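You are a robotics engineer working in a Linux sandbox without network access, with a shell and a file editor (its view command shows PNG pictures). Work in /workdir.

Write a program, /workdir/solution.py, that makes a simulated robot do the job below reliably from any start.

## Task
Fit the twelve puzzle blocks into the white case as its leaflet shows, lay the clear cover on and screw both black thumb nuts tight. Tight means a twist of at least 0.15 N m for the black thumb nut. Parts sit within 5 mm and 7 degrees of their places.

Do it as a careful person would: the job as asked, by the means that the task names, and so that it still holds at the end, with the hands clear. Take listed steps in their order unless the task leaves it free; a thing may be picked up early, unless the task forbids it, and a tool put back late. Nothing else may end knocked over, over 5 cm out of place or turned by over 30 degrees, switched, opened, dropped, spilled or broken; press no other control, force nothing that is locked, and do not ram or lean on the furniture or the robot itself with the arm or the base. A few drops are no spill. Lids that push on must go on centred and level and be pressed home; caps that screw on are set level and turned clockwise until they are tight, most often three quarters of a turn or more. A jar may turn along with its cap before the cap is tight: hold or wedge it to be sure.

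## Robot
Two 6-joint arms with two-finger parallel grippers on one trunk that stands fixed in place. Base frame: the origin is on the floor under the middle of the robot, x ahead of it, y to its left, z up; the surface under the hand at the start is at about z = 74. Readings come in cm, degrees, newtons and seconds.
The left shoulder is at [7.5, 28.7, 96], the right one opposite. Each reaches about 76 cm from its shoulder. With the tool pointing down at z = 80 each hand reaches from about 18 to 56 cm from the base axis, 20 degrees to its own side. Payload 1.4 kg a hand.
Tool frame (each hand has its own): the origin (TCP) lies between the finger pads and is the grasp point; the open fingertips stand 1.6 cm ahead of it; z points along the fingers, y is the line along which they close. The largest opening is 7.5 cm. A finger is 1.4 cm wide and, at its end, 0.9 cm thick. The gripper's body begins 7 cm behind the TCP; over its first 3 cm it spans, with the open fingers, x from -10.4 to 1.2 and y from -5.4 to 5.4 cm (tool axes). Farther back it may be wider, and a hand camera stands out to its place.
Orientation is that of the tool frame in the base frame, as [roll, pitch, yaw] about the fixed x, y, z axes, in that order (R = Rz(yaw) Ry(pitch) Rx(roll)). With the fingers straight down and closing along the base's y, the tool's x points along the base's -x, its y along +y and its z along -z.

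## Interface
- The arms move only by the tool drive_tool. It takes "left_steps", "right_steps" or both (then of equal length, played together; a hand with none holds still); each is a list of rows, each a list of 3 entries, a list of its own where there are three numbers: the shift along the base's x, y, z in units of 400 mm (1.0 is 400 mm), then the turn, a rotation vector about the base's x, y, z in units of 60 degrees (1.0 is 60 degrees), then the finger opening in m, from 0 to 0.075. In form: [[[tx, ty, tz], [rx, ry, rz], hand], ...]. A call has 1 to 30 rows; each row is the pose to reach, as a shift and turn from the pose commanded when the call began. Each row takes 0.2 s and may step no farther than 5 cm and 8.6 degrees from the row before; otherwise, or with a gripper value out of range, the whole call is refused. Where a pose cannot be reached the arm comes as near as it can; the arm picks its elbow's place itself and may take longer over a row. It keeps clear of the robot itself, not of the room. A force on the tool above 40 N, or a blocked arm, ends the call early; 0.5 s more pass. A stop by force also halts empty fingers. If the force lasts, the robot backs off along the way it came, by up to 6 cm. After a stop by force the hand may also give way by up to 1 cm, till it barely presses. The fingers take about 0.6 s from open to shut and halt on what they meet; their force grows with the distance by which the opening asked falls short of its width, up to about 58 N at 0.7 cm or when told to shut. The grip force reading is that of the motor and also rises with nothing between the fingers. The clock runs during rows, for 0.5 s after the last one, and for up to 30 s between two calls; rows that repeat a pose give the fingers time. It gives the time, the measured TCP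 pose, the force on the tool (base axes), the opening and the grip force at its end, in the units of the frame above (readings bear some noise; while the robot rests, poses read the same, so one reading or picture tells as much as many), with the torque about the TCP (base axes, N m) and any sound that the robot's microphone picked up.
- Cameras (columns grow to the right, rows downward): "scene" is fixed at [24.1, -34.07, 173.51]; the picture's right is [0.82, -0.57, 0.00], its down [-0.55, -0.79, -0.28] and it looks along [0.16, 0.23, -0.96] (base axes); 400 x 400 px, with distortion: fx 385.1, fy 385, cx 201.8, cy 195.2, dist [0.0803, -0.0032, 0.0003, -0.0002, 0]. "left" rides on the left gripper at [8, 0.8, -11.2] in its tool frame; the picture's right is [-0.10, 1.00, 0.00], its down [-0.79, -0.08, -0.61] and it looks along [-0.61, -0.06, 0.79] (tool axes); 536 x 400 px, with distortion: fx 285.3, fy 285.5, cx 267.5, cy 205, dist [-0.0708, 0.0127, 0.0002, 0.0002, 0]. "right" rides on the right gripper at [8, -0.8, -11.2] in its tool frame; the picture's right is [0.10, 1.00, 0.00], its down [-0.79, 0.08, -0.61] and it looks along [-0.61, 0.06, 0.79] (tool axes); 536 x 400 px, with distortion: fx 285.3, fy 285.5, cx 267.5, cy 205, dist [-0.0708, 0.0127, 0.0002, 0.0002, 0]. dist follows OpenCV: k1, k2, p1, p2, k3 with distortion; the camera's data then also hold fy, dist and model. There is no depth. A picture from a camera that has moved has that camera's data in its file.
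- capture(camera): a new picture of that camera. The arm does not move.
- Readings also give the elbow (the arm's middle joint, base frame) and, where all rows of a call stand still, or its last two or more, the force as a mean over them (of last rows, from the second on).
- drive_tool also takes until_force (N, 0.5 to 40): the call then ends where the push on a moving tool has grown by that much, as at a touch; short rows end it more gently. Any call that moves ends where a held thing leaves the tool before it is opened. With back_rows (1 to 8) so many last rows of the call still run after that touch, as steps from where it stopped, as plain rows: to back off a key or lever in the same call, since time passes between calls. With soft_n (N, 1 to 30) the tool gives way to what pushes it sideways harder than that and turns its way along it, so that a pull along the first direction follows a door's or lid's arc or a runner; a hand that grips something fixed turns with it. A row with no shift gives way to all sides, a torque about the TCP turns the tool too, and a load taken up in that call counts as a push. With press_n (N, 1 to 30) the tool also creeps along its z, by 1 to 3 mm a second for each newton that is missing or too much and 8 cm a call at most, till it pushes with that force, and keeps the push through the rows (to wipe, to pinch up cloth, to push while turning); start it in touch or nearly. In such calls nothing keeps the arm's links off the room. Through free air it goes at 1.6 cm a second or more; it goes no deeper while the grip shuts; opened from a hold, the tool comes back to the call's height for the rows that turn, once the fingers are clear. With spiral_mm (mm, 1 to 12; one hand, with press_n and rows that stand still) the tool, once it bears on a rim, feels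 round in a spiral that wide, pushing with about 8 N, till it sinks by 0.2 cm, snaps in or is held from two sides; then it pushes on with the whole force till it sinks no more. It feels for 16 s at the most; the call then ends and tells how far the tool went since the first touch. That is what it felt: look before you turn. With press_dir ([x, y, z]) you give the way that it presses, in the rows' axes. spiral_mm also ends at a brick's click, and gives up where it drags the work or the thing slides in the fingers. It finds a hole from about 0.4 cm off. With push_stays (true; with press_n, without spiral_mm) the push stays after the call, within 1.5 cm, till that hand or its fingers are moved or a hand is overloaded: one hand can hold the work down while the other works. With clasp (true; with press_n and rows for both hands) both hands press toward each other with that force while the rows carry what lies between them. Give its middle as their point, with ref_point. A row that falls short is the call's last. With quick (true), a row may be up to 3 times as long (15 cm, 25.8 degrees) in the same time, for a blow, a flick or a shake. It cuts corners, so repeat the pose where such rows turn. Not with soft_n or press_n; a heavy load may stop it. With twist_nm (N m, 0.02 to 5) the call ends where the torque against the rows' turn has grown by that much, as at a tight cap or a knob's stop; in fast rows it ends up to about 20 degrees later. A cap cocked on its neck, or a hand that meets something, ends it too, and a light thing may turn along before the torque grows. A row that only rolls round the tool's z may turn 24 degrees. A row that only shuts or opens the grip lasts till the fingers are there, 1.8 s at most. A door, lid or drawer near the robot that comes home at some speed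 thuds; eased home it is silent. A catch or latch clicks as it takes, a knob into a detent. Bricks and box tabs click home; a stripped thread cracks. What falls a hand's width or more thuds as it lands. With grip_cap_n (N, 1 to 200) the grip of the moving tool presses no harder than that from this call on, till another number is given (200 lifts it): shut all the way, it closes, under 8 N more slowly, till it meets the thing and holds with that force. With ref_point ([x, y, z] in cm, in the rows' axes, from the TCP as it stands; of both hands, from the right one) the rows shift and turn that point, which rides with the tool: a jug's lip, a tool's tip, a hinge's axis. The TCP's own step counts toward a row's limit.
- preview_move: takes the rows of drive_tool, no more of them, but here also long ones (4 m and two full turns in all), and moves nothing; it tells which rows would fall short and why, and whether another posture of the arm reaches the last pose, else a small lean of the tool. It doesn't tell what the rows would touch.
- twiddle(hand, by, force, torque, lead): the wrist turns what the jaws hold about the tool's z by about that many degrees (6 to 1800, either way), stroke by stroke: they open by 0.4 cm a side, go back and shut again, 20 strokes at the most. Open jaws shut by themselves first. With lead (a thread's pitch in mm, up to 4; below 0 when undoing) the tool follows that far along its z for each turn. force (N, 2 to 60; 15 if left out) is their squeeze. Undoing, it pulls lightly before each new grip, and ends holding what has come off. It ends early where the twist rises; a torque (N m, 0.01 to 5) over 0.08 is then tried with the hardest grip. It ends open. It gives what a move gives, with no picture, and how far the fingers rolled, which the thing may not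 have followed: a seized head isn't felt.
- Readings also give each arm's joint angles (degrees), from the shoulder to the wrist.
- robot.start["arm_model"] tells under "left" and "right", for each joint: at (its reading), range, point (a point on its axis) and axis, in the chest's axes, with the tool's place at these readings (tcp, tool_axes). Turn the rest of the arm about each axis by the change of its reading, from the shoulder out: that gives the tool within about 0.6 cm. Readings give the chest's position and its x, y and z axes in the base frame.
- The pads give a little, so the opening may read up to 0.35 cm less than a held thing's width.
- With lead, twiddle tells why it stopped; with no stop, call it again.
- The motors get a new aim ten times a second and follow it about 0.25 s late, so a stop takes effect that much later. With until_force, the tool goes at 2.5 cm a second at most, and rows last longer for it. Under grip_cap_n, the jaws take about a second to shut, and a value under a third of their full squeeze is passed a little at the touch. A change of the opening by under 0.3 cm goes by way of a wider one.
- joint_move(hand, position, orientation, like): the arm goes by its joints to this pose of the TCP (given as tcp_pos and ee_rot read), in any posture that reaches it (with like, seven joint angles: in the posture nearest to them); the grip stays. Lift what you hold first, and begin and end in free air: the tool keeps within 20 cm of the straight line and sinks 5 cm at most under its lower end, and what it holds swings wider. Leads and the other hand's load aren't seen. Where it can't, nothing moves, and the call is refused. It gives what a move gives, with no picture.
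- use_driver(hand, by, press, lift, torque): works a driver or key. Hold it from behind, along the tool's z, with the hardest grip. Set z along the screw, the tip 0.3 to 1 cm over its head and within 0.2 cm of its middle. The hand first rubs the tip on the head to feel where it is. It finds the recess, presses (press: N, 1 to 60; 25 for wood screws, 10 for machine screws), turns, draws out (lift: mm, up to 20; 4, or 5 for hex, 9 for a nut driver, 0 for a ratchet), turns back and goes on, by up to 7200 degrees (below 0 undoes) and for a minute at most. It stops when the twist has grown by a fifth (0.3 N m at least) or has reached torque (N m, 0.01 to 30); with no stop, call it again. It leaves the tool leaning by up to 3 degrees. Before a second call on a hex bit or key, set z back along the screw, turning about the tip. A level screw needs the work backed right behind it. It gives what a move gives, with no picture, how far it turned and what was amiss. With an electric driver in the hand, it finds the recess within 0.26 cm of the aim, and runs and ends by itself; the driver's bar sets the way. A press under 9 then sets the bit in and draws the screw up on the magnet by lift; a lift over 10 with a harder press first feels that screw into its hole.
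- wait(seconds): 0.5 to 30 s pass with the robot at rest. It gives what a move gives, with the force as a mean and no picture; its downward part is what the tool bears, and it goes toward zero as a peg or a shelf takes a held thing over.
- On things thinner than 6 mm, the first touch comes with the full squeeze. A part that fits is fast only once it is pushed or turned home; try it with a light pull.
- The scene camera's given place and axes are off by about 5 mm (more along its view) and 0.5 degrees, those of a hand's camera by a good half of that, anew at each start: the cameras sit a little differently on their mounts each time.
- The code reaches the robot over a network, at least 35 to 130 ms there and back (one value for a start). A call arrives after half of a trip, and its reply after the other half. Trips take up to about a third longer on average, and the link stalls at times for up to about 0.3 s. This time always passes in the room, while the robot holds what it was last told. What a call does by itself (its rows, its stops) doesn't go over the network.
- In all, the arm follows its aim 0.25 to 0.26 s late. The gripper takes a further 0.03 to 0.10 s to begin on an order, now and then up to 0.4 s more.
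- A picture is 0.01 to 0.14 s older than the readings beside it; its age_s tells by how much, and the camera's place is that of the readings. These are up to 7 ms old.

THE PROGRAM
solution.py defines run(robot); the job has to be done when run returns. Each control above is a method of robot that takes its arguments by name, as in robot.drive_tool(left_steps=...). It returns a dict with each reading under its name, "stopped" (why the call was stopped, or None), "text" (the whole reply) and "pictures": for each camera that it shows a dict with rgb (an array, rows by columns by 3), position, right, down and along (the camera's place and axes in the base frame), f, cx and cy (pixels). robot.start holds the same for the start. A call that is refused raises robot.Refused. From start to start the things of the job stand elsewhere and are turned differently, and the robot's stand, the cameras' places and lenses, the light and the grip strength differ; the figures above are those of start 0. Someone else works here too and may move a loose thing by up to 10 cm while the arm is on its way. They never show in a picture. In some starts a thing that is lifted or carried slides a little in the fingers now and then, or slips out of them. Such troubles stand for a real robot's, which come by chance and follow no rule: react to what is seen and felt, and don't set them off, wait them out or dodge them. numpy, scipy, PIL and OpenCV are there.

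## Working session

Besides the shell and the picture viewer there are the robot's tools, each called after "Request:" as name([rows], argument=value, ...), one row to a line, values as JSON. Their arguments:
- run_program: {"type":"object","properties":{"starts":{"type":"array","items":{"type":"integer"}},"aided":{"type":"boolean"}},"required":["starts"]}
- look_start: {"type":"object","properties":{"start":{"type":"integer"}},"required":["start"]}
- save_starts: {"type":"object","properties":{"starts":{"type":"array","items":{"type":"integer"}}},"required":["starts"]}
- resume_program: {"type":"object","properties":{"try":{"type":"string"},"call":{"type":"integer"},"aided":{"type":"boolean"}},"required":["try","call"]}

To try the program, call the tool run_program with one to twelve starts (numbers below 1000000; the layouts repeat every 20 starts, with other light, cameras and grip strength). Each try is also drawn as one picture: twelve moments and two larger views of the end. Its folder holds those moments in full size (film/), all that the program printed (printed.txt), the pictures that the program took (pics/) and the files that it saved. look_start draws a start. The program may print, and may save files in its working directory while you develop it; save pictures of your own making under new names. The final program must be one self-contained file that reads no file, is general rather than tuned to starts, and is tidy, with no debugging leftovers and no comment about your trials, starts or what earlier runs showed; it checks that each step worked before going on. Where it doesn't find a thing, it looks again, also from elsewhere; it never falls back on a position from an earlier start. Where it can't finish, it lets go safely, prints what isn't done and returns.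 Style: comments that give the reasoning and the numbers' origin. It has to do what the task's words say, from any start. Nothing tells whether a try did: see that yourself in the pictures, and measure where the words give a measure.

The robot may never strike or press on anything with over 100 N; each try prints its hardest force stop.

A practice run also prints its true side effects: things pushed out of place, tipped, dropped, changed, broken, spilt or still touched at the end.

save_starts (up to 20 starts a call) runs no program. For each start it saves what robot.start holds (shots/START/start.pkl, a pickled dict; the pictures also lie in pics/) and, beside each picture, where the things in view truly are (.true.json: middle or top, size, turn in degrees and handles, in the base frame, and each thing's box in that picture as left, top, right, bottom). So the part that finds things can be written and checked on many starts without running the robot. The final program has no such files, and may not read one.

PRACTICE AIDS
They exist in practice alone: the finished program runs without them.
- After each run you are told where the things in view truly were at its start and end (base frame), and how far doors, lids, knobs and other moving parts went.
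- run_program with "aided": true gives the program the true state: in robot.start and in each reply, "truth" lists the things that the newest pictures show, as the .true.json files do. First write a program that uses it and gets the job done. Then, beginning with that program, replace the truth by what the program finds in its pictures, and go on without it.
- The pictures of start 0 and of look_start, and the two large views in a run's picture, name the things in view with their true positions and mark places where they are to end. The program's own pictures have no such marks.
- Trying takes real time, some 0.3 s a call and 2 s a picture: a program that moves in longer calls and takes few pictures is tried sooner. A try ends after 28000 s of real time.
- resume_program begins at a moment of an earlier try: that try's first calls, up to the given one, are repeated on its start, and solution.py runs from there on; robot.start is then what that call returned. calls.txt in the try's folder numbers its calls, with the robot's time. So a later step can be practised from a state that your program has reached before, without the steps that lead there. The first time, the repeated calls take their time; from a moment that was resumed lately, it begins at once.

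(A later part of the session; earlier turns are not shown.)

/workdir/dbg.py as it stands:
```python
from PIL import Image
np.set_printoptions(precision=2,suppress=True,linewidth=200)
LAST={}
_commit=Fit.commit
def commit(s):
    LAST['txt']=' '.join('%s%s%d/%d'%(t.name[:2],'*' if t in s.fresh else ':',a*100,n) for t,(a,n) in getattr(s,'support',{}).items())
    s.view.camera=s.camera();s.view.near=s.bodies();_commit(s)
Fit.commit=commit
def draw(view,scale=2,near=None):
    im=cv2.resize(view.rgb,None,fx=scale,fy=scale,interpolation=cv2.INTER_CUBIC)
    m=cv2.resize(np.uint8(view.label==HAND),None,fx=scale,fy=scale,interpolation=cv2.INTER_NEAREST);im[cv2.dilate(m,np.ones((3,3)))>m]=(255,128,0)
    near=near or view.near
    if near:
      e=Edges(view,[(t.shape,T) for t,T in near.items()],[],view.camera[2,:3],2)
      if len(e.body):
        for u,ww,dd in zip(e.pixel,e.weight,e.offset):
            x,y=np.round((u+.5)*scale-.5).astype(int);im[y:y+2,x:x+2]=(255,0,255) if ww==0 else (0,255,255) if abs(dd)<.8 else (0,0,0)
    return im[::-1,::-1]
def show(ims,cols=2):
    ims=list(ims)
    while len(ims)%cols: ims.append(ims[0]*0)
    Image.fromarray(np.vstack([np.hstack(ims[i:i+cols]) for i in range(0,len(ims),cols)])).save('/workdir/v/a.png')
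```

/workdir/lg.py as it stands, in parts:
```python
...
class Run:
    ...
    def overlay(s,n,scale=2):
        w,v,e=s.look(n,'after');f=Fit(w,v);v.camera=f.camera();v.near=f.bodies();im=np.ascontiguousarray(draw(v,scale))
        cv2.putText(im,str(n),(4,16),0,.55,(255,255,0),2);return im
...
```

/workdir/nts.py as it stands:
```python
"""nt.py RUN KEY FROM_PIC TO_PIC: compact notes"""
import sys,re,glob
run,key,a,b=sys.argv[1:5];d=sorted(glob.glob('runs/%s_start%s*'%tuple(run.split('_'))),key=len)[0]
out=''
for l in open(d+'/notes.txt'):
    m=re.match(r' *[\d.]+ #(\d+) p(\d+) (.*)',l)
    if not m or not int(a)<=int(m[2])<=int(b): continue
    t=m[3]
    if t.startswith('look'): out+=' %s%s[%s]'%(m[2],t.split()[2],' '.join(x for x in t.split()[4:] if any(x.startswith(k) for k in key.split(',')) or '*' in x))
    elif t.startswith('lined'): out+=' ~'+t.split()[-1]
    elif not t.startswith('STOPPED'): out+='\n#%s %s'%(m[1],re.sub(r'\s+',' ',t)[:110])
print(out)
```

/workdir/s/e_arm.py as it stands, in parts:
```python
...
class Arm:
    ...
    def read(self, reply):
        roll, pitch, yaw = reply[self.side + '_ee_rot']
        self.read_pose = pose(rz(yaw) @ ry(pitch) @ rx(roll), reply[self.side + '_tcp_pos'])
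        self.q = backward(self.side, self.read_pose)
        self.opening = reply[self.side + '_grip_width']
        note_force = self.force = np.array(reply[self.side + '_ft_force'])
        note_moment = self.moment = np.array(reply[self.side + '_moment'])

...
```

Request:
run_program(starts=[80,81,82,83,86,87,90,91,93,98,95,85])

```text
start 80: the program ran to its end; ended at 1376 s after 692 calls; force stops 0; side effects: none; picture: runs/030_start80/film.png
truly, at the start (base frame, cm): puzzle case middle [42.4, -3.0, 75.9], turned -90.0 degrees; straight puzzle block middle [34.3, 18.0, 74.9], turned -169.0 degrees; squat puzzle block middle [50.6, 23.9, 74.9], turned 44.0 degrees; branched puzzle block middle [60.0, -23.0, 74.9], turned -90.0 degrees; corner puzzle block middle [52.9, -25.6, 74.9], turned -140.0 degrees; elbow puzzle block middle [63.6, -32.2, 74.9], turned 55.0 degrees; cross puzzle block middle [67.7, 21.1, 74.9], turned -7.0 degrees; forked puzzle block middle [43.6, -26.0, 74.9], turned -97.0 degrees; zigzag puzzle block middle [57.5, 10.5, 74.9], turned 19.0 degrees; arch puzzle block middle [45.6, -36.4, 74.9], turned 175.0 degrees; hammer puzzle block middle [40.4, 16.0, 74.9], turned -91.0 degrees; stair puzzle block middle [36.2, 27.3, 74.9], turned 60.0 degrees; stepped puzzle block middle [36.7, -34.7, 74.9], turned 168.0 degrees; window cover middle [56.5, -6.0, 75.1], turned -90.0 degrees; black thumb nut middle [33.6, 10.8, 74.7], turned 175.0 degrees; black thumb nut middle [59.9, 19.2, 74.7], turned -135.0 degrees
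truly, at the end (base frame, cm): puzzle case middle [42.0, -3.0, 75.9], turned -91.0 degrees; straight puzzle block middle [43.1, 4.3, 75.4], turned -92.0 degrees; squat puzzle block middle [44.6, 1.8, 75.4], turned -92.0 degrees; branched puzzle block middle [45.2, -3.1, 75.4], turned -91.0 degrees; corner puzzle block middle [44.3, -8.7, 75.4], turned -91.0 degrees; elbow puzzle block middle [43.6, -6.3, 75.4], turned -91.0 degrees; cross puzzle block middle [42.9, -0.7, 75.4], turned 178.0 degrees; forked puzzle block middle [41.3, -3.8, 75.4], turned -91.0 degrees; zigzag puzzle block middle [41.2, -7.0, 75.4], turned 88.0 degrees; arch puzzle block middle [39.5, -9.2, 75.4], turned -93.0 degrees; hammer puzzle block middle [39.9, 2.7, 75.4], turned -92.0 degrees; stair puzzle block middle [39.8, -0.5, 75.4], turned -92.0 degrees; stepped puzzle block middle [38.9, -4.4, 75.4], turned -91.0 degrees; window cover middle [41.9, -2.9, 77.5], turned -91.0 degrees; black thumb nut middle [41.8, -12.8, 77.5], turned 153.0 degrees; black thumb nut middle [42.3, 6.8, 77.5], turned -42.0 degrees
sim 1376 real 2567 cpu 208 pics 222

start 81: the program ran to its end; ended at 1395 s after 690 calls; force stops 0; side effects: none; picture: runs/030_start81/film.png
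truly, at the start (base frame, cm): puzzle case middle [38.0, -4.9, 75.9], turned -86.0 degrees; straight puzzle block middle [52.2, 26.4, 74.9], turned -7.0 degrees; squat puzzle block middle [32.4, 20.7, 74.9], turned 3.0 degrees; branched puzzle block middle [51.2, -28.6, 74.9], turned -112.0 degrees; corner puzzle block middle [31.6, -35.8, 74.9], turned 151.0 degrees; elbow puzzle block middle [59.5, -32.8, 74.9], turned 149.0 degrees; cross puzzle block middle [44.3, 25.7, 74.9], turned -69.0 degrees; forked puzzle block middle [31.5, -25.5, 74.9], turned 160.0 degrees; zigzag puzzle block middle [42.0, 15.7, 74.9], turned -37.0 degrees; arch puzzle block middle [43.4, -21.6, 74.9], turned -39.0 degrees; hammer puzzle block middle [50.7, 14.9, 74.9], turned -139.0 degrees; stair puzzle block middle [68.2, 23.8, 74.9], turned 62.0 degrees; stepped puzzle block middle [44.6, -30.7, 74.9], turned 95.0 degrees; window cover middle [51.5, -6.0, 75.1], turned -90.0 degrees; black thumb nut middle [30.2, 12.0, 74.7], turned 20.0 degrees; black thumb nut middle [32.0, 27.1, 74.7], turned 17.0 degrees
truly, at the end (base frame, cm): puzzle case middle [38.1, -4.9, 75.9], turned -86.0 degrees; straight puzzle block middle [38.4, 2.4, 75.4], turned -86.0 degrees; squat puzzle block middle [40.1, 0.1, 75.4], turned -85.0 degrees; branched puzzle block middle [41.3, -4.7, 75.4], turned -86.0 degrees; corner puzzle block middle [40.8, -10.3, 75.4], turned -86.0 degrees; elbow puzzle block middle [39.9, -8.0, 75.4], turned -86.0 degrees; cross puzzle block middle [38.7, -2.4, 75.4], turned -86.0 degrees; forked puzzle block middle [37.4, -5.7, 75.4], turned -86.0 degrees; zigzag puzzle block middle [37.6, -8.9, 75.4], turned -87.0 degrees; arch puzzle block middle [36.0, -11.4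, 75.4], turned -87.0 degrees; hammer puzzle block middle [35.3, 0.6, 75.4], turned -86.0 degrees; stair puzzle block middle [35.5, -2.6, 75.4], turned -88.0 degrees; stepped puzzle block middle [35.1, -6.7, 75.4], turned -86.0 degrees; window cover middle [38.1, -5.0, 77.5], turned -87.0 degrees; black thumb nut middle [38.7, -14.7, 77.5], turned -3.0 degrees; black thumb nut middle [37.4, 4.9, 77.5], turned -5.0 degrees
Held up, as the W is not where it was.
Held up, as the W is not where it was.
sim 1395 real 2612 cpu 221 pics 226

start 82: the program ran to its end; ended at 1401 s after 683 calls; force stops 0; side effects: none; picture: runs/030_start82/film.png
truly, at the start (base frame, cm): puzzle case middle [34.9, 4.5, 75.9], turned -91.0 degrees; straight puzzle block middle [53.5, 32.7, 74.9], turned -69.0 degrees; squat puzzle block middle [43.5, 32.1, 74.9], turned -97.0 degrees; branched puzzle block middle [48.3, -23.4, 74.9], turned 157.0 degrees; corner puzzle block middle [34.9, -26.0, 74.9], turned 159.0 degrees; elbow puzzle block middle [60.2, -22.9, 74.9], turned 17.0 degrees; cross puzzle block middle [63.0, 30.5, 74.9], turned 155.0 degrees; forked puzzle block middle [31.6, -18.2, 74.9], turned -4.0 degrees; zigzag puzzle block middle [32.8, 36.8, 74.9], turned 9.0 degrees; arch puzzle block middle [51.4, -10.9, 74.9], turned 51.0 degrees; hammer puzzle block middle [46.0, 23.4, 74.9], turned 82.0 degrees; stair puzzle block middle [36.8, 24.2, 74.9], turned -60.0 degrees; stepped puzzle block middle [39.9, -12.9, 74.9], turned -145.0 degrees; window cover middle [50.7, 5.8, 75.1], turned -84.0 degrees; black thumb nut middle [55.3, 26.4, 74.7], turned 151.0 degrees; black thumb nut middle [29.4, 21.9, 74.7], turned 14.0 degrees
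truly, at the end (base frame, cm): puzzle case middle [34.8, 3.9, 75.9], turned -91.0 degrees; straight puzzle block middle [35.7, 11.0, 75.4], turned -91.0 degrees; squat puzzle block middle [37.2, 8.6, 75.4], turned -91.0 degrees; branched puzzle block middle [38.0, 3.8, 75.4], turned -91.0 degrees; corner puzzle block middle [37.2, -1.8, 75.4], turned -90.0 degrees; elbow puzzle block middle [36.3, 0.6, 75.4], turned -91.0 degrees; cross puzzle block middle [35.7, 6.2, 75.4], turned 179.0 degrees; forked puzzle block middle [34.0, 3.1, 75.4], turned -90.0 degrees; zigzag puzzle block middle [33.9, -0.1, 75.4], turned 90.0 degrees; arch puzzle block middle [32.3, -2.5, 75.4], turned -90.0 degrees; hammer puzzle block middle [32.5, 9.5, 75.4], turned -91.0 degrees; stair puzzle block middle [32.4, 6.4, 75.4], turned -91.0 degrees; stepped puzzle block middle [31.7, 2.3, 75.4], turned -91.0 degrees; window cover middle [34.9, 3.8, 77.5], turned -91.0 degrees; black thumb nut middle [34.9, 13.7, 77.5], turned 124.0 degrees; black thumb nut middle [34.7, -5.9, 77.5], turned 109.0 degrees
Held up, as the right arm was stopped (stopped in row 19 (right hand): the held thing left the tool; the commanded pose is now the measured one).
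sim 1401 real 2665 cpu 233 pics 220

start 83: the program ran to its end; ended at 1568 s after 796 calls; force stops 0; side effects: none; picture: runs/030_start83/film.png
truly, at the start (base frame, cm): puzzle case middle [40.0, 3.8, 75.9], turned -88.0 degrees; straight puzzle block middle [70.4, 32.3, 74.9], turned 61.0 degrees; squat puzzle block middle [33.7, 19.7, 74.9], turned -4.0 degrees; branched puzzle block middle [46.4, -26.7, 74.9], turned -122.0 degrees; corner puzzle block middle [31.4, -18.2, 74.9], turned -34.0 degrees; elbow puzzle block middle [68.7, -24.6, 74.9], turned -81.0 degrees; cross puzzle block middle [49.2, 33.9, 74.9], turned -103.0 degrees; forked puzzle block middle [40.1, -12.3, 74.9], turned -178.0 degrees; zigzag puzzle block middle [49.4, 22.3, 74.9], turned -42.0 degrees; arch puzzle block middle [39.3, -19.1, 74.9], turned 174.0 degrees; hammer puzzle block middle [58.0, 30.9, 74.9], turned 100.0 degrees; stair puzzle block middle [39.8, 23.9, 74.9], turned -84.0 degrees; stepped puzzle block middle [48.7, -17.4, 74.9], turned -96.0 degrees; window cover middle [54.5, 0.1, 75.1], turned -81.0 degrees; black thumb nut middle [39.7, 30.9, 74.7], turned -13.0 degrees; black thumb nut middle [41.0, 36.6, 74.7], turned 120.0 degrees
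truly, at the end (base frame, cm): puzzle case middle [39.9, 3.5, 75.9], turned -88.0 degrees; straight puzzle block middle [40.5, 10.8, 75.4], turned 91.0 degrees; squat puzzle block middle [42.1, 8.5, 75.4], turned -88.0 degrees; branched puzzle block middle [43.1, 3.6, 75.4], turned -88.0 degrees; corner puzzle block middle [42.4, -2.0, 75.4], turned -89.0 degrees; elbow puzzle block middle [41.6, 0.3, 75.4], turned -89.0 degrees; cross puzzle block middle [40.7, 6.1, 75.4], turned -177.0 degrees; forked puzzle block middle [39.2, 2.7, 75.4], turned -88.0 degrees; zigzag puzzle block middle [39.3, -0.5, 75.4], turned -90.0 degrees; arch puzzle block middle [37.6, -2.9, 75.4], turned -89.0 degrees; hammer puzzle block middle [37.3, 9.2, 75.4], turned -88.0 degrees; stair puzzle block middle [37.4, 6.0, 75.4], turned -88.0 degrees; stepped puzzle block middle [36.7, 2.0, 75.4], turned -88.0 degrees; window cover middle [39.7, 3.6, 77.5], turned -88.0 degrees; black thumb nut middle [40.1, -6.2, 77.5], turned -96.0 degrees; black thumb nut middle [39.6, 13.3, 77.5], turned 98.0 degrees
Held up, as the right hand could not be lined up.
sim 1568 real 2885 cpu 258 pics 270

start 86: the program ran to its end; ended at 1527 s after 731 calls; force stops 0; side effects: none; picture: runs/030_start86/film.png
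truly, at the start (base frame, cm): puzzle case middle [29.5, -11.2, 75.9], turned -89.0 degrees; straight puzzle block middle [42.5, 8.0, 74.9], turned 41.0 degrees; squat puzzle block middle [33.6, 19.6, 74.9], turned 73.0 degrees; branched puzzle block middle [50.8, -29.1, 74.9], turned -84.0 degrees; corner puzzle block middle [55.6, -39.5, 74.9], turned 64.0 degrees; elbow puzzle block middle [44.5, -37.5, 74.9], turned -99.0 degrees; cross puzzle block middle [43.3, 22.4, 74.9], turned 87.0 degrees; forked puzzle block middle [27.5, -42.5, 74.9], turned 79.0 degrees; zigzag puzzle block middle [25.2, 7.9, 74.9], turned -10.0 degrees; arch puzzle block middle [25.0, -33.0, 74.9], turned 65.0 degrees; hammer puzzle block middle [53.8, 23.3, 74.9], turned 164.0 degrees; stair puzzle block middle [58.9, 15.5, 74.9], turned 89.0 degrees; stepped puzzle block middle [35.8, -28.9, 74.9], turned -70.0 degrees; window cover middle [43.5, -10.8, 75.1], turned -94.0 degrees; black thumb nut middle [34.3, 6.1, 74.7], turned 84.0 degrees; black thumb nut middle [52.7, 15.6, 74.7], turned -174.0 degrees
truly, at the end (base frame, cm): puzzle case middle [29.0, -11.3, 75.9], turned -88.0 degrees; straight puzzle block middle [29.6, -4.0, 75.4], turned 91.0 degrees; squat puzzle block middle [31.3, -6.4, 75.4], turned -89.0 degrees; branched puzzle block middle [32.2, -11.3, 75.4], turned -89.0 degrees; corner puzzle block middle [31.5, -16.9, 75.4], turned -89.0 degrees; elbow puzzle block middle [30.7, -14.5, 75.4], turned -89.0 degrees; cross puzzle block middle [29.8, -9.0, 75.4], turned 91.0 degrees; forked puzzle block middle [28.1, -12.3, 75.4], turned -88.0 degrees; zigzag puzzle block middle [28.3, -15.4, 75.4], turned -87.0 degrees; arch puzzle block middle [26.7,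 -17.9, 75.4], turned -88.0 degrees; hammer puzzle block middle [26.5, -5.7, 75.4], turned -88.0 degrees; stair puzzle block middle [26.5, -9.0, 75.4], turned -89.0 degrees; stepped puzzle block middle [25.8, -13.1, 75.4], turned -88.0 degrees; window cover middle [28.9, -11.3, 77.5], turned -88.0 degrees; black thumb nut middle [29.3, -21.1, 77.5], turned 66.0 degrees; black thumb nut middle [28.7, -1.5, 77.5], turned -26.0 degrees
Held up, as the right arm fell short.
sim 1527 real 2806 cpu 246 pics 237

start 87: the program ran to its end; ended at 1282 s after 629 calls; force stops 0; side effects: none; picture: runs/030_start87/film.png
truly, at the start (base frame, cm): puzzle case middle [36.6, -2.3, 75.9], turned 83.0 degrees; straight puzzle block middle [60.8, 30.5, 74.9], turned 86.0 degrees; squat puzzle block middle [29.4, 19.4, 74.9], turned -52.0 degrees; branched puzzle block middle [55.1, -22.4, 74.9], turned -91.0 degrees; corner puzzle block middle [41.2, -32.8, 74.9], turned -95.0 degrees; elbow puzzle block middle [42.0, -24.1, 74.9], turned 20.0 degrees; cross puzzle block middle [34.9, 26.6, 74.9], turned -164.0 degrees; forked puzzle block middle [32.8, -24.8, 74.9], turned -174.0 degrees; zigzag puzzle block middle [50.4, 16.2, 74.9], turned 67.0 degrees; arch puzzle block middle [34.3, -36.9, 74.9], turned 178.0 degrees; hammer puzzle block middle [66.4, 24.0, 74.9], turned 156.0 degrees; stair puzzle block middle [51.5, 24.3, 74.9], turned 144.0 degrees; stepped puzzle block middle [49.0, -32.6, 74.9], turned 53.0 degrees; window cover middle [50.7, -5.7, 75.1], turned -92.0 degrees; black thumb nut middle [33.3, 12.9, 74.7], turned 114.0 degrees; black thumb nut middle [40.2, 18.6, 74.7], turned -10.0 degrees
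truly, at the end (base frame, cm): puzzle case middle [36.4, -2.8, 75.9], turned 82.0 degrees; straight puzzle block middle [38.2, 4.3, 75.4], turned 82.0 degrees; squat puzzle block middle [39.4, 1.7, 75.4], turned -98.0 degrees; branched puzzle block middle [39.6, -3.1, 75.4], turned -98.0 degrees; corner puzzle block middle [38.0, -8.7, 75.4], turned -98.0 degrees; elbow puzzle block middle [37.6, -6.3, 75.4], turned -98.0 degrees; cross puzzle block middle [37.6, -0.4, 75.4], turned 173.0 degrees; forked puzzle block middle [35.6, -3.5, 75.4], turned -98.0 degrees; zigzag puzzle block middle [35.1, -6.7, 75.4], turned 81.0 degrees; arch puzzle block middle [33.2, -8.8, 75.4], turned -98.0 degrees; hammer puzzle block middle [34.8, 3.1, 75.4], turned -98.0 degrees; stair puzzle block middle [34.4, -0.1, 75.4], turned -96.0 degrees; stepped puzzle block middle [33.2, -4.0, 75.4], turned -98.0 degrees; window cover middle [36.3, -2.9, 77.5], turned -98.0 degrees; black thumb nut middle [35.0, -12.5, 77.5], turned -131.0 degrees; black thumb nut middle [37.7, 6.9, 77.5], turned -47.0 degrees
sim 1282 real 2415 cpu 185 pics 200

start 90: the program ran to its end; ended at 1426 s after 686 calls; force stops 0; side effects: none; picture: runs/030_start90/film.png
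truly, at the start (base frame, cm): puzzle case middle [35.2, 3.7, 75.9], turned -81.0 degrees; straight puzzle block middle [48.6, 29.7, 74.9], turned -5.0 degrees; squat puzzle block middle [31.4, 33.7, 74.9], turned 43.0 degrees; branched puzzle block middle [56.3, -22.2, 74.9], turned 117.0 degrees; corner puzzle block middle [38.1, -19.1, 74.9], turned -7.0 degrees; elbow puzzle block middle [47.7, -19.7, 74.9], turned 9.0 degrees; cross puzzle block middle [43.5, 28.5, 74.9], turned -90.0 degrees; forked puzzle block middle [30.1, -19.5, 74.9], turned 1.0 degrees; zigzag puzzle block middle [36.4, 23.5, 74.9], turned -17.0 degrees; arch puzzle block middle [47.1, -12.1, 74.9], turned -62.0 degrees; hammer puzzle block middle [55.1, 25.9, 74.9], turned 175.0 degrees; stair puzzle block middle [47.5, 20.4, 74.9], turned 146.0 degrees; stepped puzzle block middle [30.1, -29.3, 74.9], turned -80.0 degrees; window cover middle [51.5, 4.0, 75.1], turned -90.0 degrees; black thumb nut middle [43.7, 35.2, 74.7], turned 49.0 degrees; black thumb nut middle [66.2, 36.7, 74.7], turned 7.0 degrees
truly, at the end (base frame, cm): puzzle case middle [34.7, 3.6, 75.9], turned -80.0 degrees; straight puzzle block middle [34.2, 10.9, 75.4], turned -80.0 degrees; squat puzzle block middle [36.2, 8.8, 75.4], turned -80.0 degrees; branched puzzle block middle [37.8, 4.0, 75.4], turned -80.0 degrees; corner puzzle block middle [38.0, -1.6, 75.4], turned -80.0 degrees; elbow puzzle block middle [36.8, 0.6, 75.4], turned -80.0 degrees; cross puzzle block middle [35.1, 6.2, 75.4], turned 10.0 degrees; forked puzzle block middle [34.1, 2.7, 75.4], turned -79.0 degrees; zigzag puzzle block middle [34.7, -0.4, 75.4], turned -80.0 degrees; arch puzzle block middle [33.5, -3.2, 75.4], turned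 -80.0 degrees; hammer puzzle block middle [31.3, 8.7, 75.4], turned -80.0 degrees; stair puzzle block middle [31.9, 5.6, 75.4], turned -79.0 degrees; stepped puzzle block middle [31.8, 1.4, 75.4], turned -80.0 degrees; window cover middle [34.7, 3.4, 77.5], turned -80.0 degrees; black thumb nut middle [36.4, -6.1, 77.5], turned 37.0 degrees; black thumb nut middle [33.0, 13.2, 77.5], turned -97.0 degrees
Held up, as the left arm fell short.
Held up, as the first nut or the case was lost from sight.
sim 1426 real 2662 cpu 241 pics 227

start 91: the program ran to its end; ended at 1557 s after 791 calls; force stops 0; side effects: none; picture: runs/030_start91/film.png
truly, at the start (base frame, cm): puzzle case middle [38.6, -0.8, 75.9], turned -89.0 degrees; straight puzzle block middle [69.7, 30.4, 74.9], turned -46.0 degrees; squat puzzle block middle [53.4, 16.7, 74.9], turned -3.0 degrees; branched puzzle block middle [55.2, -20.6, 74.9], turned 121.0 degrees; corner puzzle block middle [44.4, -30.9, 74.9], turned 16.0 degrees; cross puzzle block middle [36.5, 22.1, 74.9], turned -55.0 degrees; forked puzzle block middle [39.8, -17.2, 74.9], turned -178.0 degrees; zigzag puzzle block middle [45.8, 17.2, 74.9], turned 99.0 degrees; arch puzzle block middle [36.9, -24.1, 74.9], turned 97.0 degrees; hammer puzzle block middle [47.0, 24.7, 74.9], turned -100.0 degrees; stair puzzle block middle [36.9, 31.8, 74.9], turned -157.0 degrees; stepped puzzle block middle [47.0, -18.1, 74.9], turned 61.0 degrees; window cover middle [53.6, 0.5, 75.1], turned -82.0 degrees; black thumb nut middle [56.6, 26.1, 74.7], turned -98.0 degrees; black thumb nut middle [43.9, 33.5, 74.7], turned 135.0 degrees; brass thumb nut middle [41.5, -38.5, 74.7], turned 0.0 degrees
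truly, at the end (base frame, cm): puzzle case middle [38.5, -0.6, 75.9], turned -90.0 degrees; straight puzzle block middle [39.2, 6.7, 75.4], turned -90.0 degrees; squat puzzle block middle [40.8, 4.3, 75.4], turned -90.0 degrees; branched puzzle block middle [41.7, -0.7, 75.4], turned -90.0 degrees; corner puzzle block middle [40.8, -6.2, 75.4], turned -90.0 degrees; elbow puzzle block middle [40.1, -3.9, 75.4], turned -91.0 degrees; cross puzzle block middle [39.3, 2.0, 75.4], turned -90.0 degrees; forked puzzle block middle [37.8, -1.3, 75.4], turned -89.0 degrees; zigzag puzzle block middle [37.8, -4.5, 75.4], turned 89.0 degrees; arch puzzle block middle [36.1, -7.0, 75.4], turned -92.0 degrees; hammer puzzle block middle [36.1, 5.1, 75.4], turned -90.0 degrees; stair puzzle block middle [36.2, 1.9, 75.4], turned -89.0 degrees; stepped puzzle block middle [35.4, -2.1, 75.4], turned -89.0 degrees; window cover middle [38.4, -0.7, 77.5], turned -90.0 degrees; black thumb nut middle [38.5, 9.2, 77.5], turned -123.0 degrees; black thumb nut middle [38.5, -10.4, 77.5], turned 81.0 degrees
Held up, as the Z is not where it was.
sim 1557 real 2818 cpu 248 pics 261

start 93: the program ran to its end; ended at 1493 s after 716 calls; force stops 0; side effects: none; picture: runs/030_start93/film.png
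truly, at the start (base frame, cm): puzzle case middle [41.5, 9.0, 75.9], turned -90.0 degrees; straight puzzle block middle [55.5, 41.6, 74.9], turned -101.0 degrees; squat puzzle block middle [38.5, 39.3, 74.9], turned 168.0 degrees; branched puzzle block middle [57.0, -6.0, 74.9], turned -82.0 degrees; corner puzzle block middle [70.7, -18.7, 74.9], turned 105.0 degrees; elbow puzzle block middle [63.1, -17.1, 74.9], turned 98.0 degrees; cross puzzle block middle [46.5, 36.9, 74.9], turned -42.0 degrees; forked puzzle block middle [53.8, -14.8, 74.9], turned 157.0 degrees; zigzag puzzle block middle [44.1, 26.3, 74.9], turned -69.0 degrees; arch puzzle block middle [46.3, -14.4, 74.9], turned 56.0 degrees; hammer puzzle block middle [52.0, 27.0, 74.9], turned 178.0 degrees; stair puzzle block middle [38.8, -9.6, 74.9], turned -116.0 degrees; stepped puzzle block middle [38.7, -22.4, 74.9], turned -179.0 degrees; window cover middle [56.5, 10.8, 75.1], turned -89.0 degrees; black thumb nut middle [37.9, 27.4, 74.7], turned 4.0 degrees; black thumb nut middle [67.5, 35.7, 74.7], turned -107.0 degrees
truly, at the end (base frame, cm): puzzle case middle [41.3, 8.4, 75.9], turned -90.0 degrees; straight puzzle block middle [42.0, 15.6, 75.4], turned -91.0 degrees; squat puzzle block middle [43.7, 13.2, 75.4], turned -90.0 degrees; branched puzzle block middle [44.4, 8.4, 75.4], turned -91.0 degrees; cross puzzle block middle [42.1, 10.8, 75.4], turned 0.0 degrees; forked puzzle block middle [40.6, 7.6, 75.4], turned -90.0 degrees; hammer puzzle block middle [38.8, 14.1, 75.4], turned -90.0 degrees; stair puzzle block middle [39.0, 10.8, 75.4], turned -89.0 degrees; window cover middle [41.3, 8.5, 77.5], turned 90.0 degrees; black thumb nut middle [41.3, 18.2, 77.5], turned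 -129.0 degrees; brass thumb nut middle [41.5, -28.5, 74.7], turned 0.0 degrees; clamp bar middle [49.6, -39.0, 74.4], turned -90.0 degrees; blanking block middle [49.6, -55.5, 75.2], turned 0.0 degrees; pressure gauge middle [58.0, -48.5, 77.9], turned -90.0 degrees; valve gasket middle [58.0, -38.0, 75.3], turned -90.0 degrees; valve gasket middle [58.0, -33.0, 75.3], turned -90.0 degrees
sim 1493 real 2743 cpu 244 pics 234

start 98: the program ran to its end; ended at 1336 s after 651 calls; force stops 0; side effects: none; picture: runs/030_start98/film.png
truly, at the start (base frame, cm): puzzle case middle [34.1, -0.5, 75.9], turned -94.0 degrees; straight puzzle block middle [40.7, 18.0, 74.9], turned 0.0 degrees; squat puzzle block middle [32.2, 15.8, 74.9], turned -136.0 degrees; branched puzzle block middle [56.1, -19.3, 74.9], turned 99.0 degrees; corner puzzle block middle [42.5, -31.2, 74.9], turned -19.0 degrees; elbow puzzle block middle [59.7, -29.1, 74.9], turned 132.0 degrees; cross puzzle block middle [39.1, 29.6, 74.9], turned -7.0 degrees; forked puzzle block middle [38.9, -19.8, 74.9], turned -70.0 degrees; zigzag puzzle block middle [49.6, 27.6, 74.9], turned -31.0 degrees; arch puzzle block middle [50.1, -24.8, 74.9], turned -166.0 degrees; hammer puzzle block middle [54.6, 16.1, 74.9], turned 72.0 degrees; stair puzzle block middle [27.7, 30.6, 74.9], turned 167.0 degrees; stepped puzzle block middle [47.2, -17.2, 74.9], turned 168.0 degrees; window cover middle [49.0, -0.8, 75.1], turned -91.0 degrees; black thumb nut middle [35.9, 23.7, 74.7], turned 158.0 degrees; black thumb nut middle [60.1, 28.9, 74.7], turned 46.0 degrees
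truly, at the end (base frame, cm): puzzle case middle [34.0, -0.8, 75.9], turned -93.0 degrees; straight puzzle block middle [35.2, 6.3, 75.4], turned -94.0 degrees; squat puzzle block middle [36.7, 3.9, 75.4], turned -93.0 degrees; branched puzzle block middle [37.2, -1.0, 75.4], turned -93.0 degrees; corner puzzle block middle [36.1, -6.5, 75.4], turned -93.0 degrees; elbow puzzle block middle [35.4, -4.1, 75.4], turned -94.0 degrees; cross puzzle block middle [35.0, 1.5, 75.4], turned 87.0 degrees; forked puzzle block middle [33.3, -1.5, 75.4], turned -93.0 degrees; zigzag puzzle block middle [33.1, -4.7, 75.4], turned -94.0 degrees; arch puzzle block middle [31.3, -7.1, 75.4], turned -93.0 degrees; hammer puzzle block middle [31.9, 4.9, 75.4], turned -93.0 degrees; stair puzzle block middle [31.8, 1.7, 75.4], turned -93.0 degrees; stepped puzzle block middle [30.7, -2.3, 75.4], turned -94.0 degrees; window cover middle [34.0, -0.8, 77.5], turned -93.0 degrees; black thumb nut middle [33.4, -10.6, 77.5], turned -108.0 degrees; black thumb nut middle [34.5, 9.0, 77.5], turned 139.0 degrees
Held up, as the I is not where it was.
Held up, as the right arm was stopped (stopped in row 10 (right hand): the held thing left the tool; the commanded pose is now the measured one).
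sim 1336 real 2545 cpu 220 pics 209

start 95: the program ran to its end; ended at 1625 s after 776 calls; force stops 0; side effects: none; picture: runs/030_start95/film.png
truly, at the start (base frame, cm): puzzle case middle [42.9, 4.6, 75.9], turned -85.0 degrees; straight puzzle block middle [72.5, 31.1, 74.9], turned -21.0 degrees; squat puzzle block middle [37.8, 37.0, 74.9], turned -111.0 degrees; branched puzzle block middle [53.8, -17.8, 74.9], turned 25.0 degrees; corner puzzle block middle [36.8, -20.9, 74.9], turned -178.0 degrees; elbow puzzle block middle [67.4, -26.1, 74.9], turned 87.0 degrees; cross puzzle block middle [41.0, 28.5, 74.9], turned -153.0 degrees; forked puzzle block middle [37.5, -11.0, 74.9], turned 84.0 degrees; zigzag puzzle block middle [51.3, 35.4, 74.9], turned 119.0 degrees; arch puzzle block middle [44.4, -15.5, 74.9], turned -85.0 degrees; hammer puzzle block middle [59.5, 33.0, 74.9], turned 67.0 degrees; stair puzzle block middle [49.5, 22.8, 74.9], turned -79.0 degrees; stepped puzzle block middle [44.9, -26.4, 74.9], turned 41.0 degrees; window cover middle [57.6, 3.1, 75.1], turned -90.0 degrees; black thumb nut middle [32.1, 4.3, 74.7], turned 138.0 degrees; black thumb nut middle [34.6, 21.1, 74.7], turned 55.0 degrees
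truly, at the end (base frame, cm): puzzle case middle [42.8, 4.4, 75.9], turned -85.0 degrees; straight puzzle block middle [42.9, 11.7, 75.4], turned 95.0 degrees; squat puzzle block middle [44.8, 9.5, 75.4], turned -85.0 degrees; branched puzzle block middle [46.0, 4.7, 75.4], turned -85.0 degrees; elbow puzzle block middle [44.7, 1.3, 75.4], turned -85.0 degrees; cross puzzle block middle [43.5, 6.9, 75.4], turned -175.0 degrees; forked puzzle block middle [42.2, 3.6, 75.4], turned -85.0 degrees; zigzag puzzle block middle [42.5, 0.4, 75.4], turned 95.0 degrees; arch puzzle block middle [41.0, -2.1, 75.4], turned -84.0 degrees; hammer puzzle block middle [39.9, 9.8, 75.4], turned -85.0 degrees; stair puzzle block middle [40.2, 6.6, 75.4], turned -84.0 degrees; stepped puzzle block middle [39.9, 2.5, 75.4], turned -85.0 degrees; window cover middle [42.7, 4.5, 77.5], turned -85.0 degrees; black thumb nut middle [43.7, -5.3, 77.5], turned 117.0 degrees; black thumb nut middle [41.9, 14.2, 77.5], turned 38.0 degrees; brass thumb nut middle [41.5, -33.5, 74.7], turned 0.0 degrees
sim 1625 real 2860 cpu 298 pics 256

start 85: the program ran to its end; ended at 1570 s after 736 calls; force stops 0; side effects: none; picture: runs/030_start85/film.png
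truly, at the start (base frame, cm): puzzle case middle [36.9, -13.0, 75.9], turned -91.0 degrees; straight puzzle block middle [53.0, 9.9, 74.9], turned -100.0 degrees; squat puzzle block middle [43.6, 5.9, 74.9], turned -152.0 degrees; branched puzzle block middle [42.4, -27.7, 74.9], turned -178.0 degrees; corner puzzle block middle [48.5, -38.0, 74.9], turned -116.0 degrees; elbow puzzle block middle [58.8, -23.0, 74.9], turned 111.0 degrees; cross puzzle block middle [49.8, 16.5, 74.9], turned 107.0 degrees; forked puzzle block middle [36.3, -36.6, 74.9], turned -40.0 degrees; zigzag puzzle block middle [37.7, 13.1, 74.9], turned 12.0 degrees; arch puzzle block middle [69.8, -34.3, 74.9], turned 144.0 degrees; hammer puzzle block middle [67.0, 25.8, 74.9], turned -132.0 degrees; stair puzzle block middle [44.9, 23.7, 74.9], turned -95.0 degrees; stepped puzzle block middle [51.2, -20.3, 74.9], turned -1.0 degrees; window cover middle [56.5, -6.0, 75.1], turned -90.0 degrees; black thumb nut middle [37.5, 1.2, 74.7], turned 12.0 degrees; black thumb nut middle [35.0, 20.6, 74.7], turned 167.0 degrees
truly, at the end (base frame, cm): puzzle case middle [36.4, -13.3, 75.9], turned -90.0 degrees; straight puzzle block middle [37.2, -6.1, 75.4], turned -91.0 degrees; squat puzzle block middle [38.8, -8.5, 75.4], turned -90.0 degrees; branched puzzle block middle [39.6, -13.3, 75.4], turned -90.0 degrees; corner puzzle block middle [38.8, -18.9, 75.4], turned -90.0 degrees; elbow puzzle block middle [38.1, -16.5, 75.4], turned -90.0 degrees; cross puzzle block middle [37.3, -10.9, 75.4], turned -180.0 degrees; forked puzzle block middle [35.7, -14.1, 75.4], turned -90.0 degrees; zigzag puzzle block middle [35.7, -17.3, 75.4], turned -91.0 degrees; arch puzzle block middle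 [34.0, -19.7, 75.4], turned -90.0 degrees; hammer puzzle block middle [34.0, -7.7, 75.4], turned -90.0 degrees; stair puzzle block middle [34.1, -11.0, 75.4], turned -89.0 degrees; stepped puzzle block middle [33.3, -14.9, 75.4], turned -90.0 degrees; window cover middle [36.4, -13.4, 77.5], turned 90.0 degrees; black thumb nut middle [36.4, -3.5, 77.5], turned -10.0 degrees; black thumb nut middle [36.5, -23.1, 77.5], turned 144.0 degrees
sim 1570 real 2801 cpu 290 pics 240
```

```bash
cd /workdir; export OMP_NUM_THREADS=1; python3 - <<'E'
import re,glob
for d in sorted(glob.glob('runs/030_*')):
    out=[];L=open(d+'/notes.txt').read()
    for part in L.split(' TURN ')[1:]:
        s=re.findall(r'stroke (\d+) height (\S+) turned (\S+) (\w+) low (\S+)',part)
        out.append('%s n%d tot %d %s'%(part[0],len(s),sum(int(x[2]) for x in s),[(x[2],x[4]) for x in s if x[3]=='True']))
    print(d[-2:],' | '.join(out), 'lower:',re.findall(r' lower \[(.*)\]',L), 'pokes',L.count('POKE'))
E
grep -n TROUBLE runs/030_start{81,83,86,90}/notes.txt | cut -c1-140
```

```text
80 r n15 tot 2191 [('116', '-0.0'), ('4', '1.1')] | l n15 tot 2194 [('121', '-0.4'), ('6', '1.8')] lower: [] pokes 4
81 r n15 tot 2188 [('115', '-0.2'), ('5', '2.4')] | l n15 tot 2201 [('124', '0.5'), ('4', '-0.2')] lower: [] pokes 4
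82 r n16 tot 2189 [('115', '-1.0'), ('5', '3.4'), ('2', '0.8')] | l n15 tot 2195 [('125', '0.5'), ('4', '-0.7')] lower: [' 1.13  0.06 -0.7 ', ' 2.11  0.   -0.7 '] pokes 1
83 r n15 tot 2190 [('119', '1.6'), ('4', '-0.2')] | l n15 tot 2213 [('130', '0.9'), ('14', '1.3')] lower: [' 0.27  0.18 -0.41', '-0.16 -0.43 -2.43'] pokes 4
85 r n15 tot 2209 [('129', '0.3'), ('12', '0.4')] | r n15 tot 2202 [('128', '-0.3'), ('11', '1.1')] lower: [] pokes 3
86 r n15 tot 2198 [('124', '0.5'), ('8', '-0.3')] | l n15 tot 2191 [('121', '0.5'), ('3', '1.1')] lower: [' 2.19  0.06 -0.3 '] pokes 6
87 r n15 tot 2190 [('115', '-0.3'), ('7', '2.8')] | l n15 tot 2194 [('122', '1.1'), ('4', '0.7')] lower: [' 1.68 -0.11 -0.32'] pokes 2
90 r n15 tot 2192 [('123', '-0.2'), ('2', '0.4')] | l n15 tot 2196 [('121', '-0.1'), ('4', '-1.1')] lower: [] pokes 3
91 r n15 tot 2187 [('116', '0.9'), ('4', '-0.5')] | l n15 tot 2192 [('122', '-0.4'), ('3', '2.9')] lower: [] pokes 7
93 r n15 tot 2193 [('118', '0.1'), ('4', '1.3')] | l n15 tot 2200 [('122', '-0.3'), ('10', '-1.3')] lower: [] pokes 1
95 r n15 tot 2194 [('123', '-0.6'), ('4', '0.8')] | l n15 tot 2191 [('121', '0.2'), ('3', '-0.1')] lower: [' 2.49  0.58 -1.55'] pokes 1
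98 r n15 tot 2190 [('119', '0.0'), ('4', '-0.2')] | l n15 tot 2188 [('116', '0.1'), ('5', '0.8')] lower: [] pokes 2
runs/030_start81/notes.txt:267: 677.1 #342 p139 TROUBLE the W is not where it was
runs/030_start81/notes.txt:272: 695.4 #348 p142 TROUBLE the W is not where it was
runs/030_start83/notes.txt:316: 792.5 #408 p166 TROUBLE the right hand could not be lined up
runs/030_start86/notes.txt:219: 582.2 #291 p115 TROUBLE the right arm fell short
runs/030_start90/notes.txt:212: 565.3 #277 p113 TROUBLE the left arm fell short
runs/030_start90/notes.txt:365:1125.1 #535 p192 TROUBLE the first nut or the case was lost from sight
```

View /workdir/runs/030_start93/film.png

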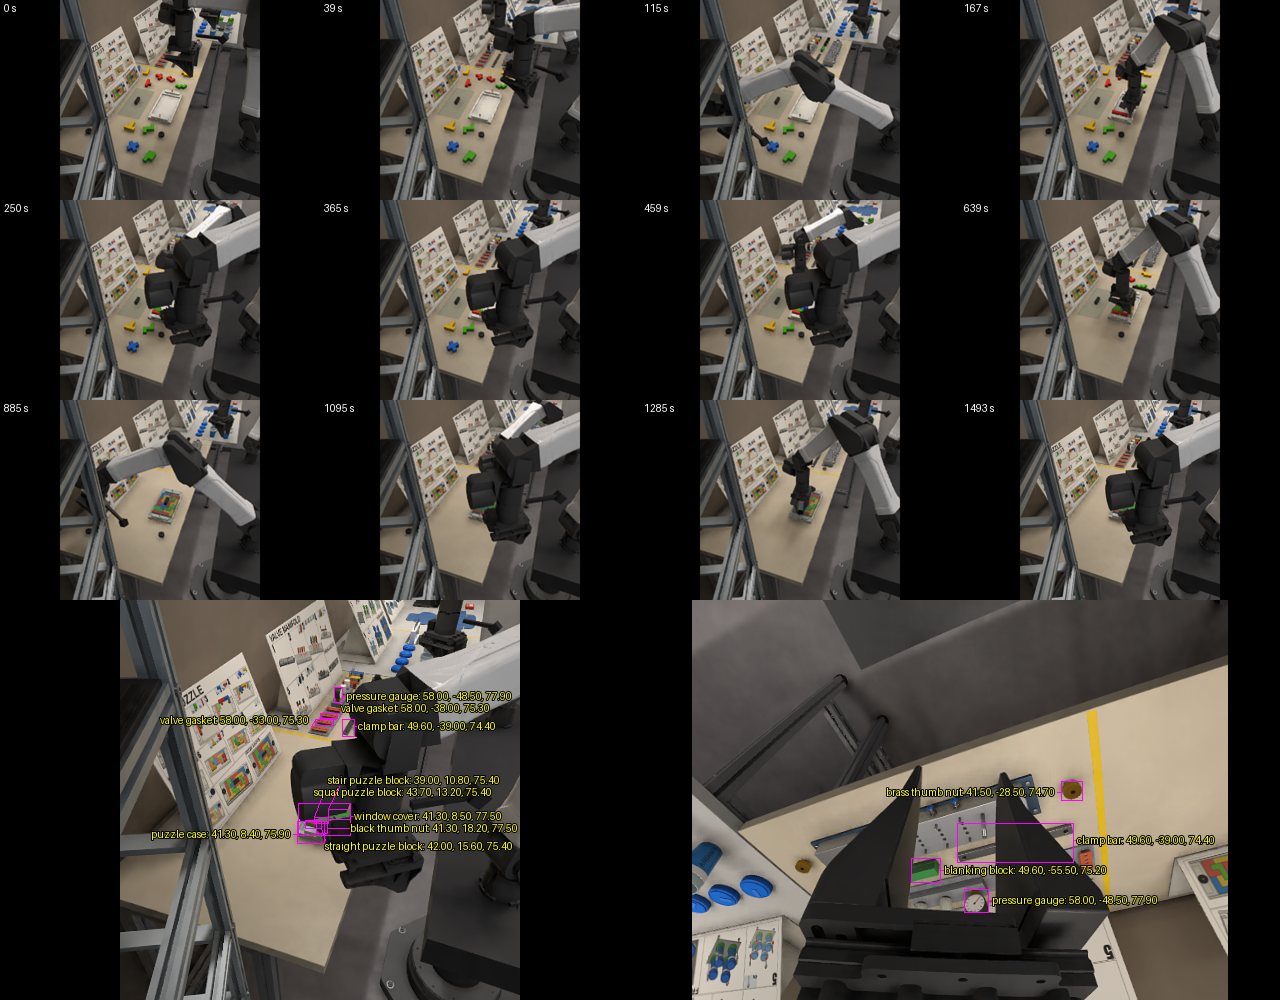

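```bash
cd /workdir; export OMP_NUM_THREADS=1; python3 nts.py 030_81 W 136 147; python3 nts.py 030_83 zz 158 172; python3 nts.py 030_86 zz 112 120;  python3 nts.py 030_90 zz 110 118; python3 nts.py 030_90 fi,ca 186 200; python3 - <<'E'
from lg import *
for name,n in ('030_86',291),('030_90',277):
    r=Run(name);o=r.calls[n-1]['o'];s='right' if '86' in name else 'left'
    print(o[s+'_tcp_pos'],o[s+'_ee_rot'],o[s+'_joint angles'],[l for l in o['text'].split('\n') if 'reach' in l])
r=Run('030_81');r2=Run('030_90')
show([r.overlay(n,1) for n in (139,141,142)]+[r2.overlay(n,1) for n in (191,192,193)],3)
E
```

```text
 136r[]
#334 in hand N lowest 8.7 [-0.1 0.17 9.02 0.18 0.37 0.27] F [-0.3 -1.3 -0.3] 137r[]
#337 PLACED N True [-0.22 1. 0.12 -0.37 0.1 0.59]
#337 MOVE W left w 3.1 yaw 270 tilt 52 [50.78 23.07] 138l[W:73/63] 139l[W:46/41]
#342 TROUBLE the W is not where it was 140l[W:79/63]
#344 MOVE W left w 3.1 yaw 270 tilt 52 [50.78 23.07] 141l[W:68/61] 142l[W:48/41]
#348 TROUBLE the W is not where it was 143l[W:70/62] 144l[W:94/36]
#352 MOVE W left w 1.5 yaw 270 tilt 52 [50.78 23.07] 145l[W:80/56] 146l[W:64/34] ~2.00 147l[W:70/34] ~0.95
#359 down [-1.96 -0.38 -1.82]
#360 gripped 1.38
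 158r[] ~1.70 159r[] ~1.25
#393 down [ 0.39 -0.01 -0.1 ]
#394 gripped 3.00 160r[] 161r[] 162r[] ~1.46 163r[] ~1.63 164r[] ~1.59 165r[] ~2.01 166r[] ~1.88
#408 TROUBLE the right hand could not be lined up 167r[] 168r[] 169r[] 170r[] 171r[] 172r[]
#423 stances [(93, 4736), (86, 4778), (85, 4907), (90, 4969), (78, 5689), (8, 6588), (8, 6635), (2, 6890)]
#423 fallen N [ 44.16 -11.35 74.06] lean 2 [ 0.04 -0. ] 6890.0 7170.0
#423 MOVE N right w 4.7 yaw 90 tilt 0 None
 112l[] ~0.43 113l[]
#284 in hand T lowest 1.5 [ 0.4 0.16 1.74 0.09 -0.15 0.19] F [-0.8 0.4 2.2] 114l[]
#287 PLACED T True [ 1.67 0.31 0.33 -0.07 0.45 0.31]
#287 MOVE U right w 4.7 yaw 180 tilt 0 None 115r[]
#291 TROUBLE the right arm fell short 116r[]
#293 MOVE U right w 4.7 yaw 180 tilt 12 None 117r[] 118r[] ~1.70 119r[] ~0.90
#300 down [ 0.45 -0.88 -0.99]
#301 gripped 4.61 120r[]
 110r[]
#269 PLACED U True [-1.8 -0.5 0.46 -0.04 -0.71 -2.15]
#269 POKE left [ 3.31 -4. 1.64] [ 1.02 -0. -0. ] 111l[] 112l[] ~2.28 113l[] ~0.54
#277 TROUBLE the left arm fell short 114l[]
#279 MOVE N right w 3.1 yaw 180 tilt 0 None 115r[] 116r[] ~1.05
#285 down [ 0.55 0.24 -1.09]
#286 gripped 3.00 117r[] 118r[]
 186l[fi:100/30] 187l[fi:100/39] ~3.32 188l[fi:100/39] ~1.88 189l[fi:100/39] ~0.82
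#528 down [-1.31 0.08 -1.24]
#529 gripped 2.39 190l[fi:100/26] 191l[ca:70/157 fi:100/26] 192l[ca:56/148 fi:100/26]
#535 TROUBLE the first nut or the case was lost from sight 193l[ca:72/148 fi:100/26] 194l[ca:79/29 fi:100/26] 195l[ca:74/39 fi:100/33] 196l[ca:82/130 fi:100/17] 197l[ca:99/112 fi:100/17] 198l[ca:83/98 fi:100/17]
#549 stances [(35, 2453), (35, 2453), (14, 2578), (14, 2578), (3, 2675), (3, 2675), (1, 2684), (1, 2684)]
#549 fallen first nut [34.08 21.36 74.01] lean 0 [-0. -0.] 2690.0 2796.0
#549 MOVE first nut left w 2.5 yaw 15 tilt 0 None 199l[ca:96/194 fi:100/30] 200l[ca:92/204 fi:100/39] ~3.29
[25.42, -32.33, 78.98] [178.4, -0.8, 67.2] [-20.5, 0.2, 0.0, 154.0, 24.1, 89.3, 92.3] ["right hand out of reach, approached as far as the arm can: row 7 (row 7: the arm would meet the robot's body; short by 0.5 cm and 0.0 degrees)"]
[30.37, -2.81, 79.29] [-172.7, 23.5, -168.1] [55.5, 31.3, 0.0, 109.7, 22.4, 108.4, 63.2] ["left hand out of reach, approached as far as the arm can: row 3 (row 3: the arm would meet the robot's body; short by 0.5 cm and 0.0 degrees)"]
```

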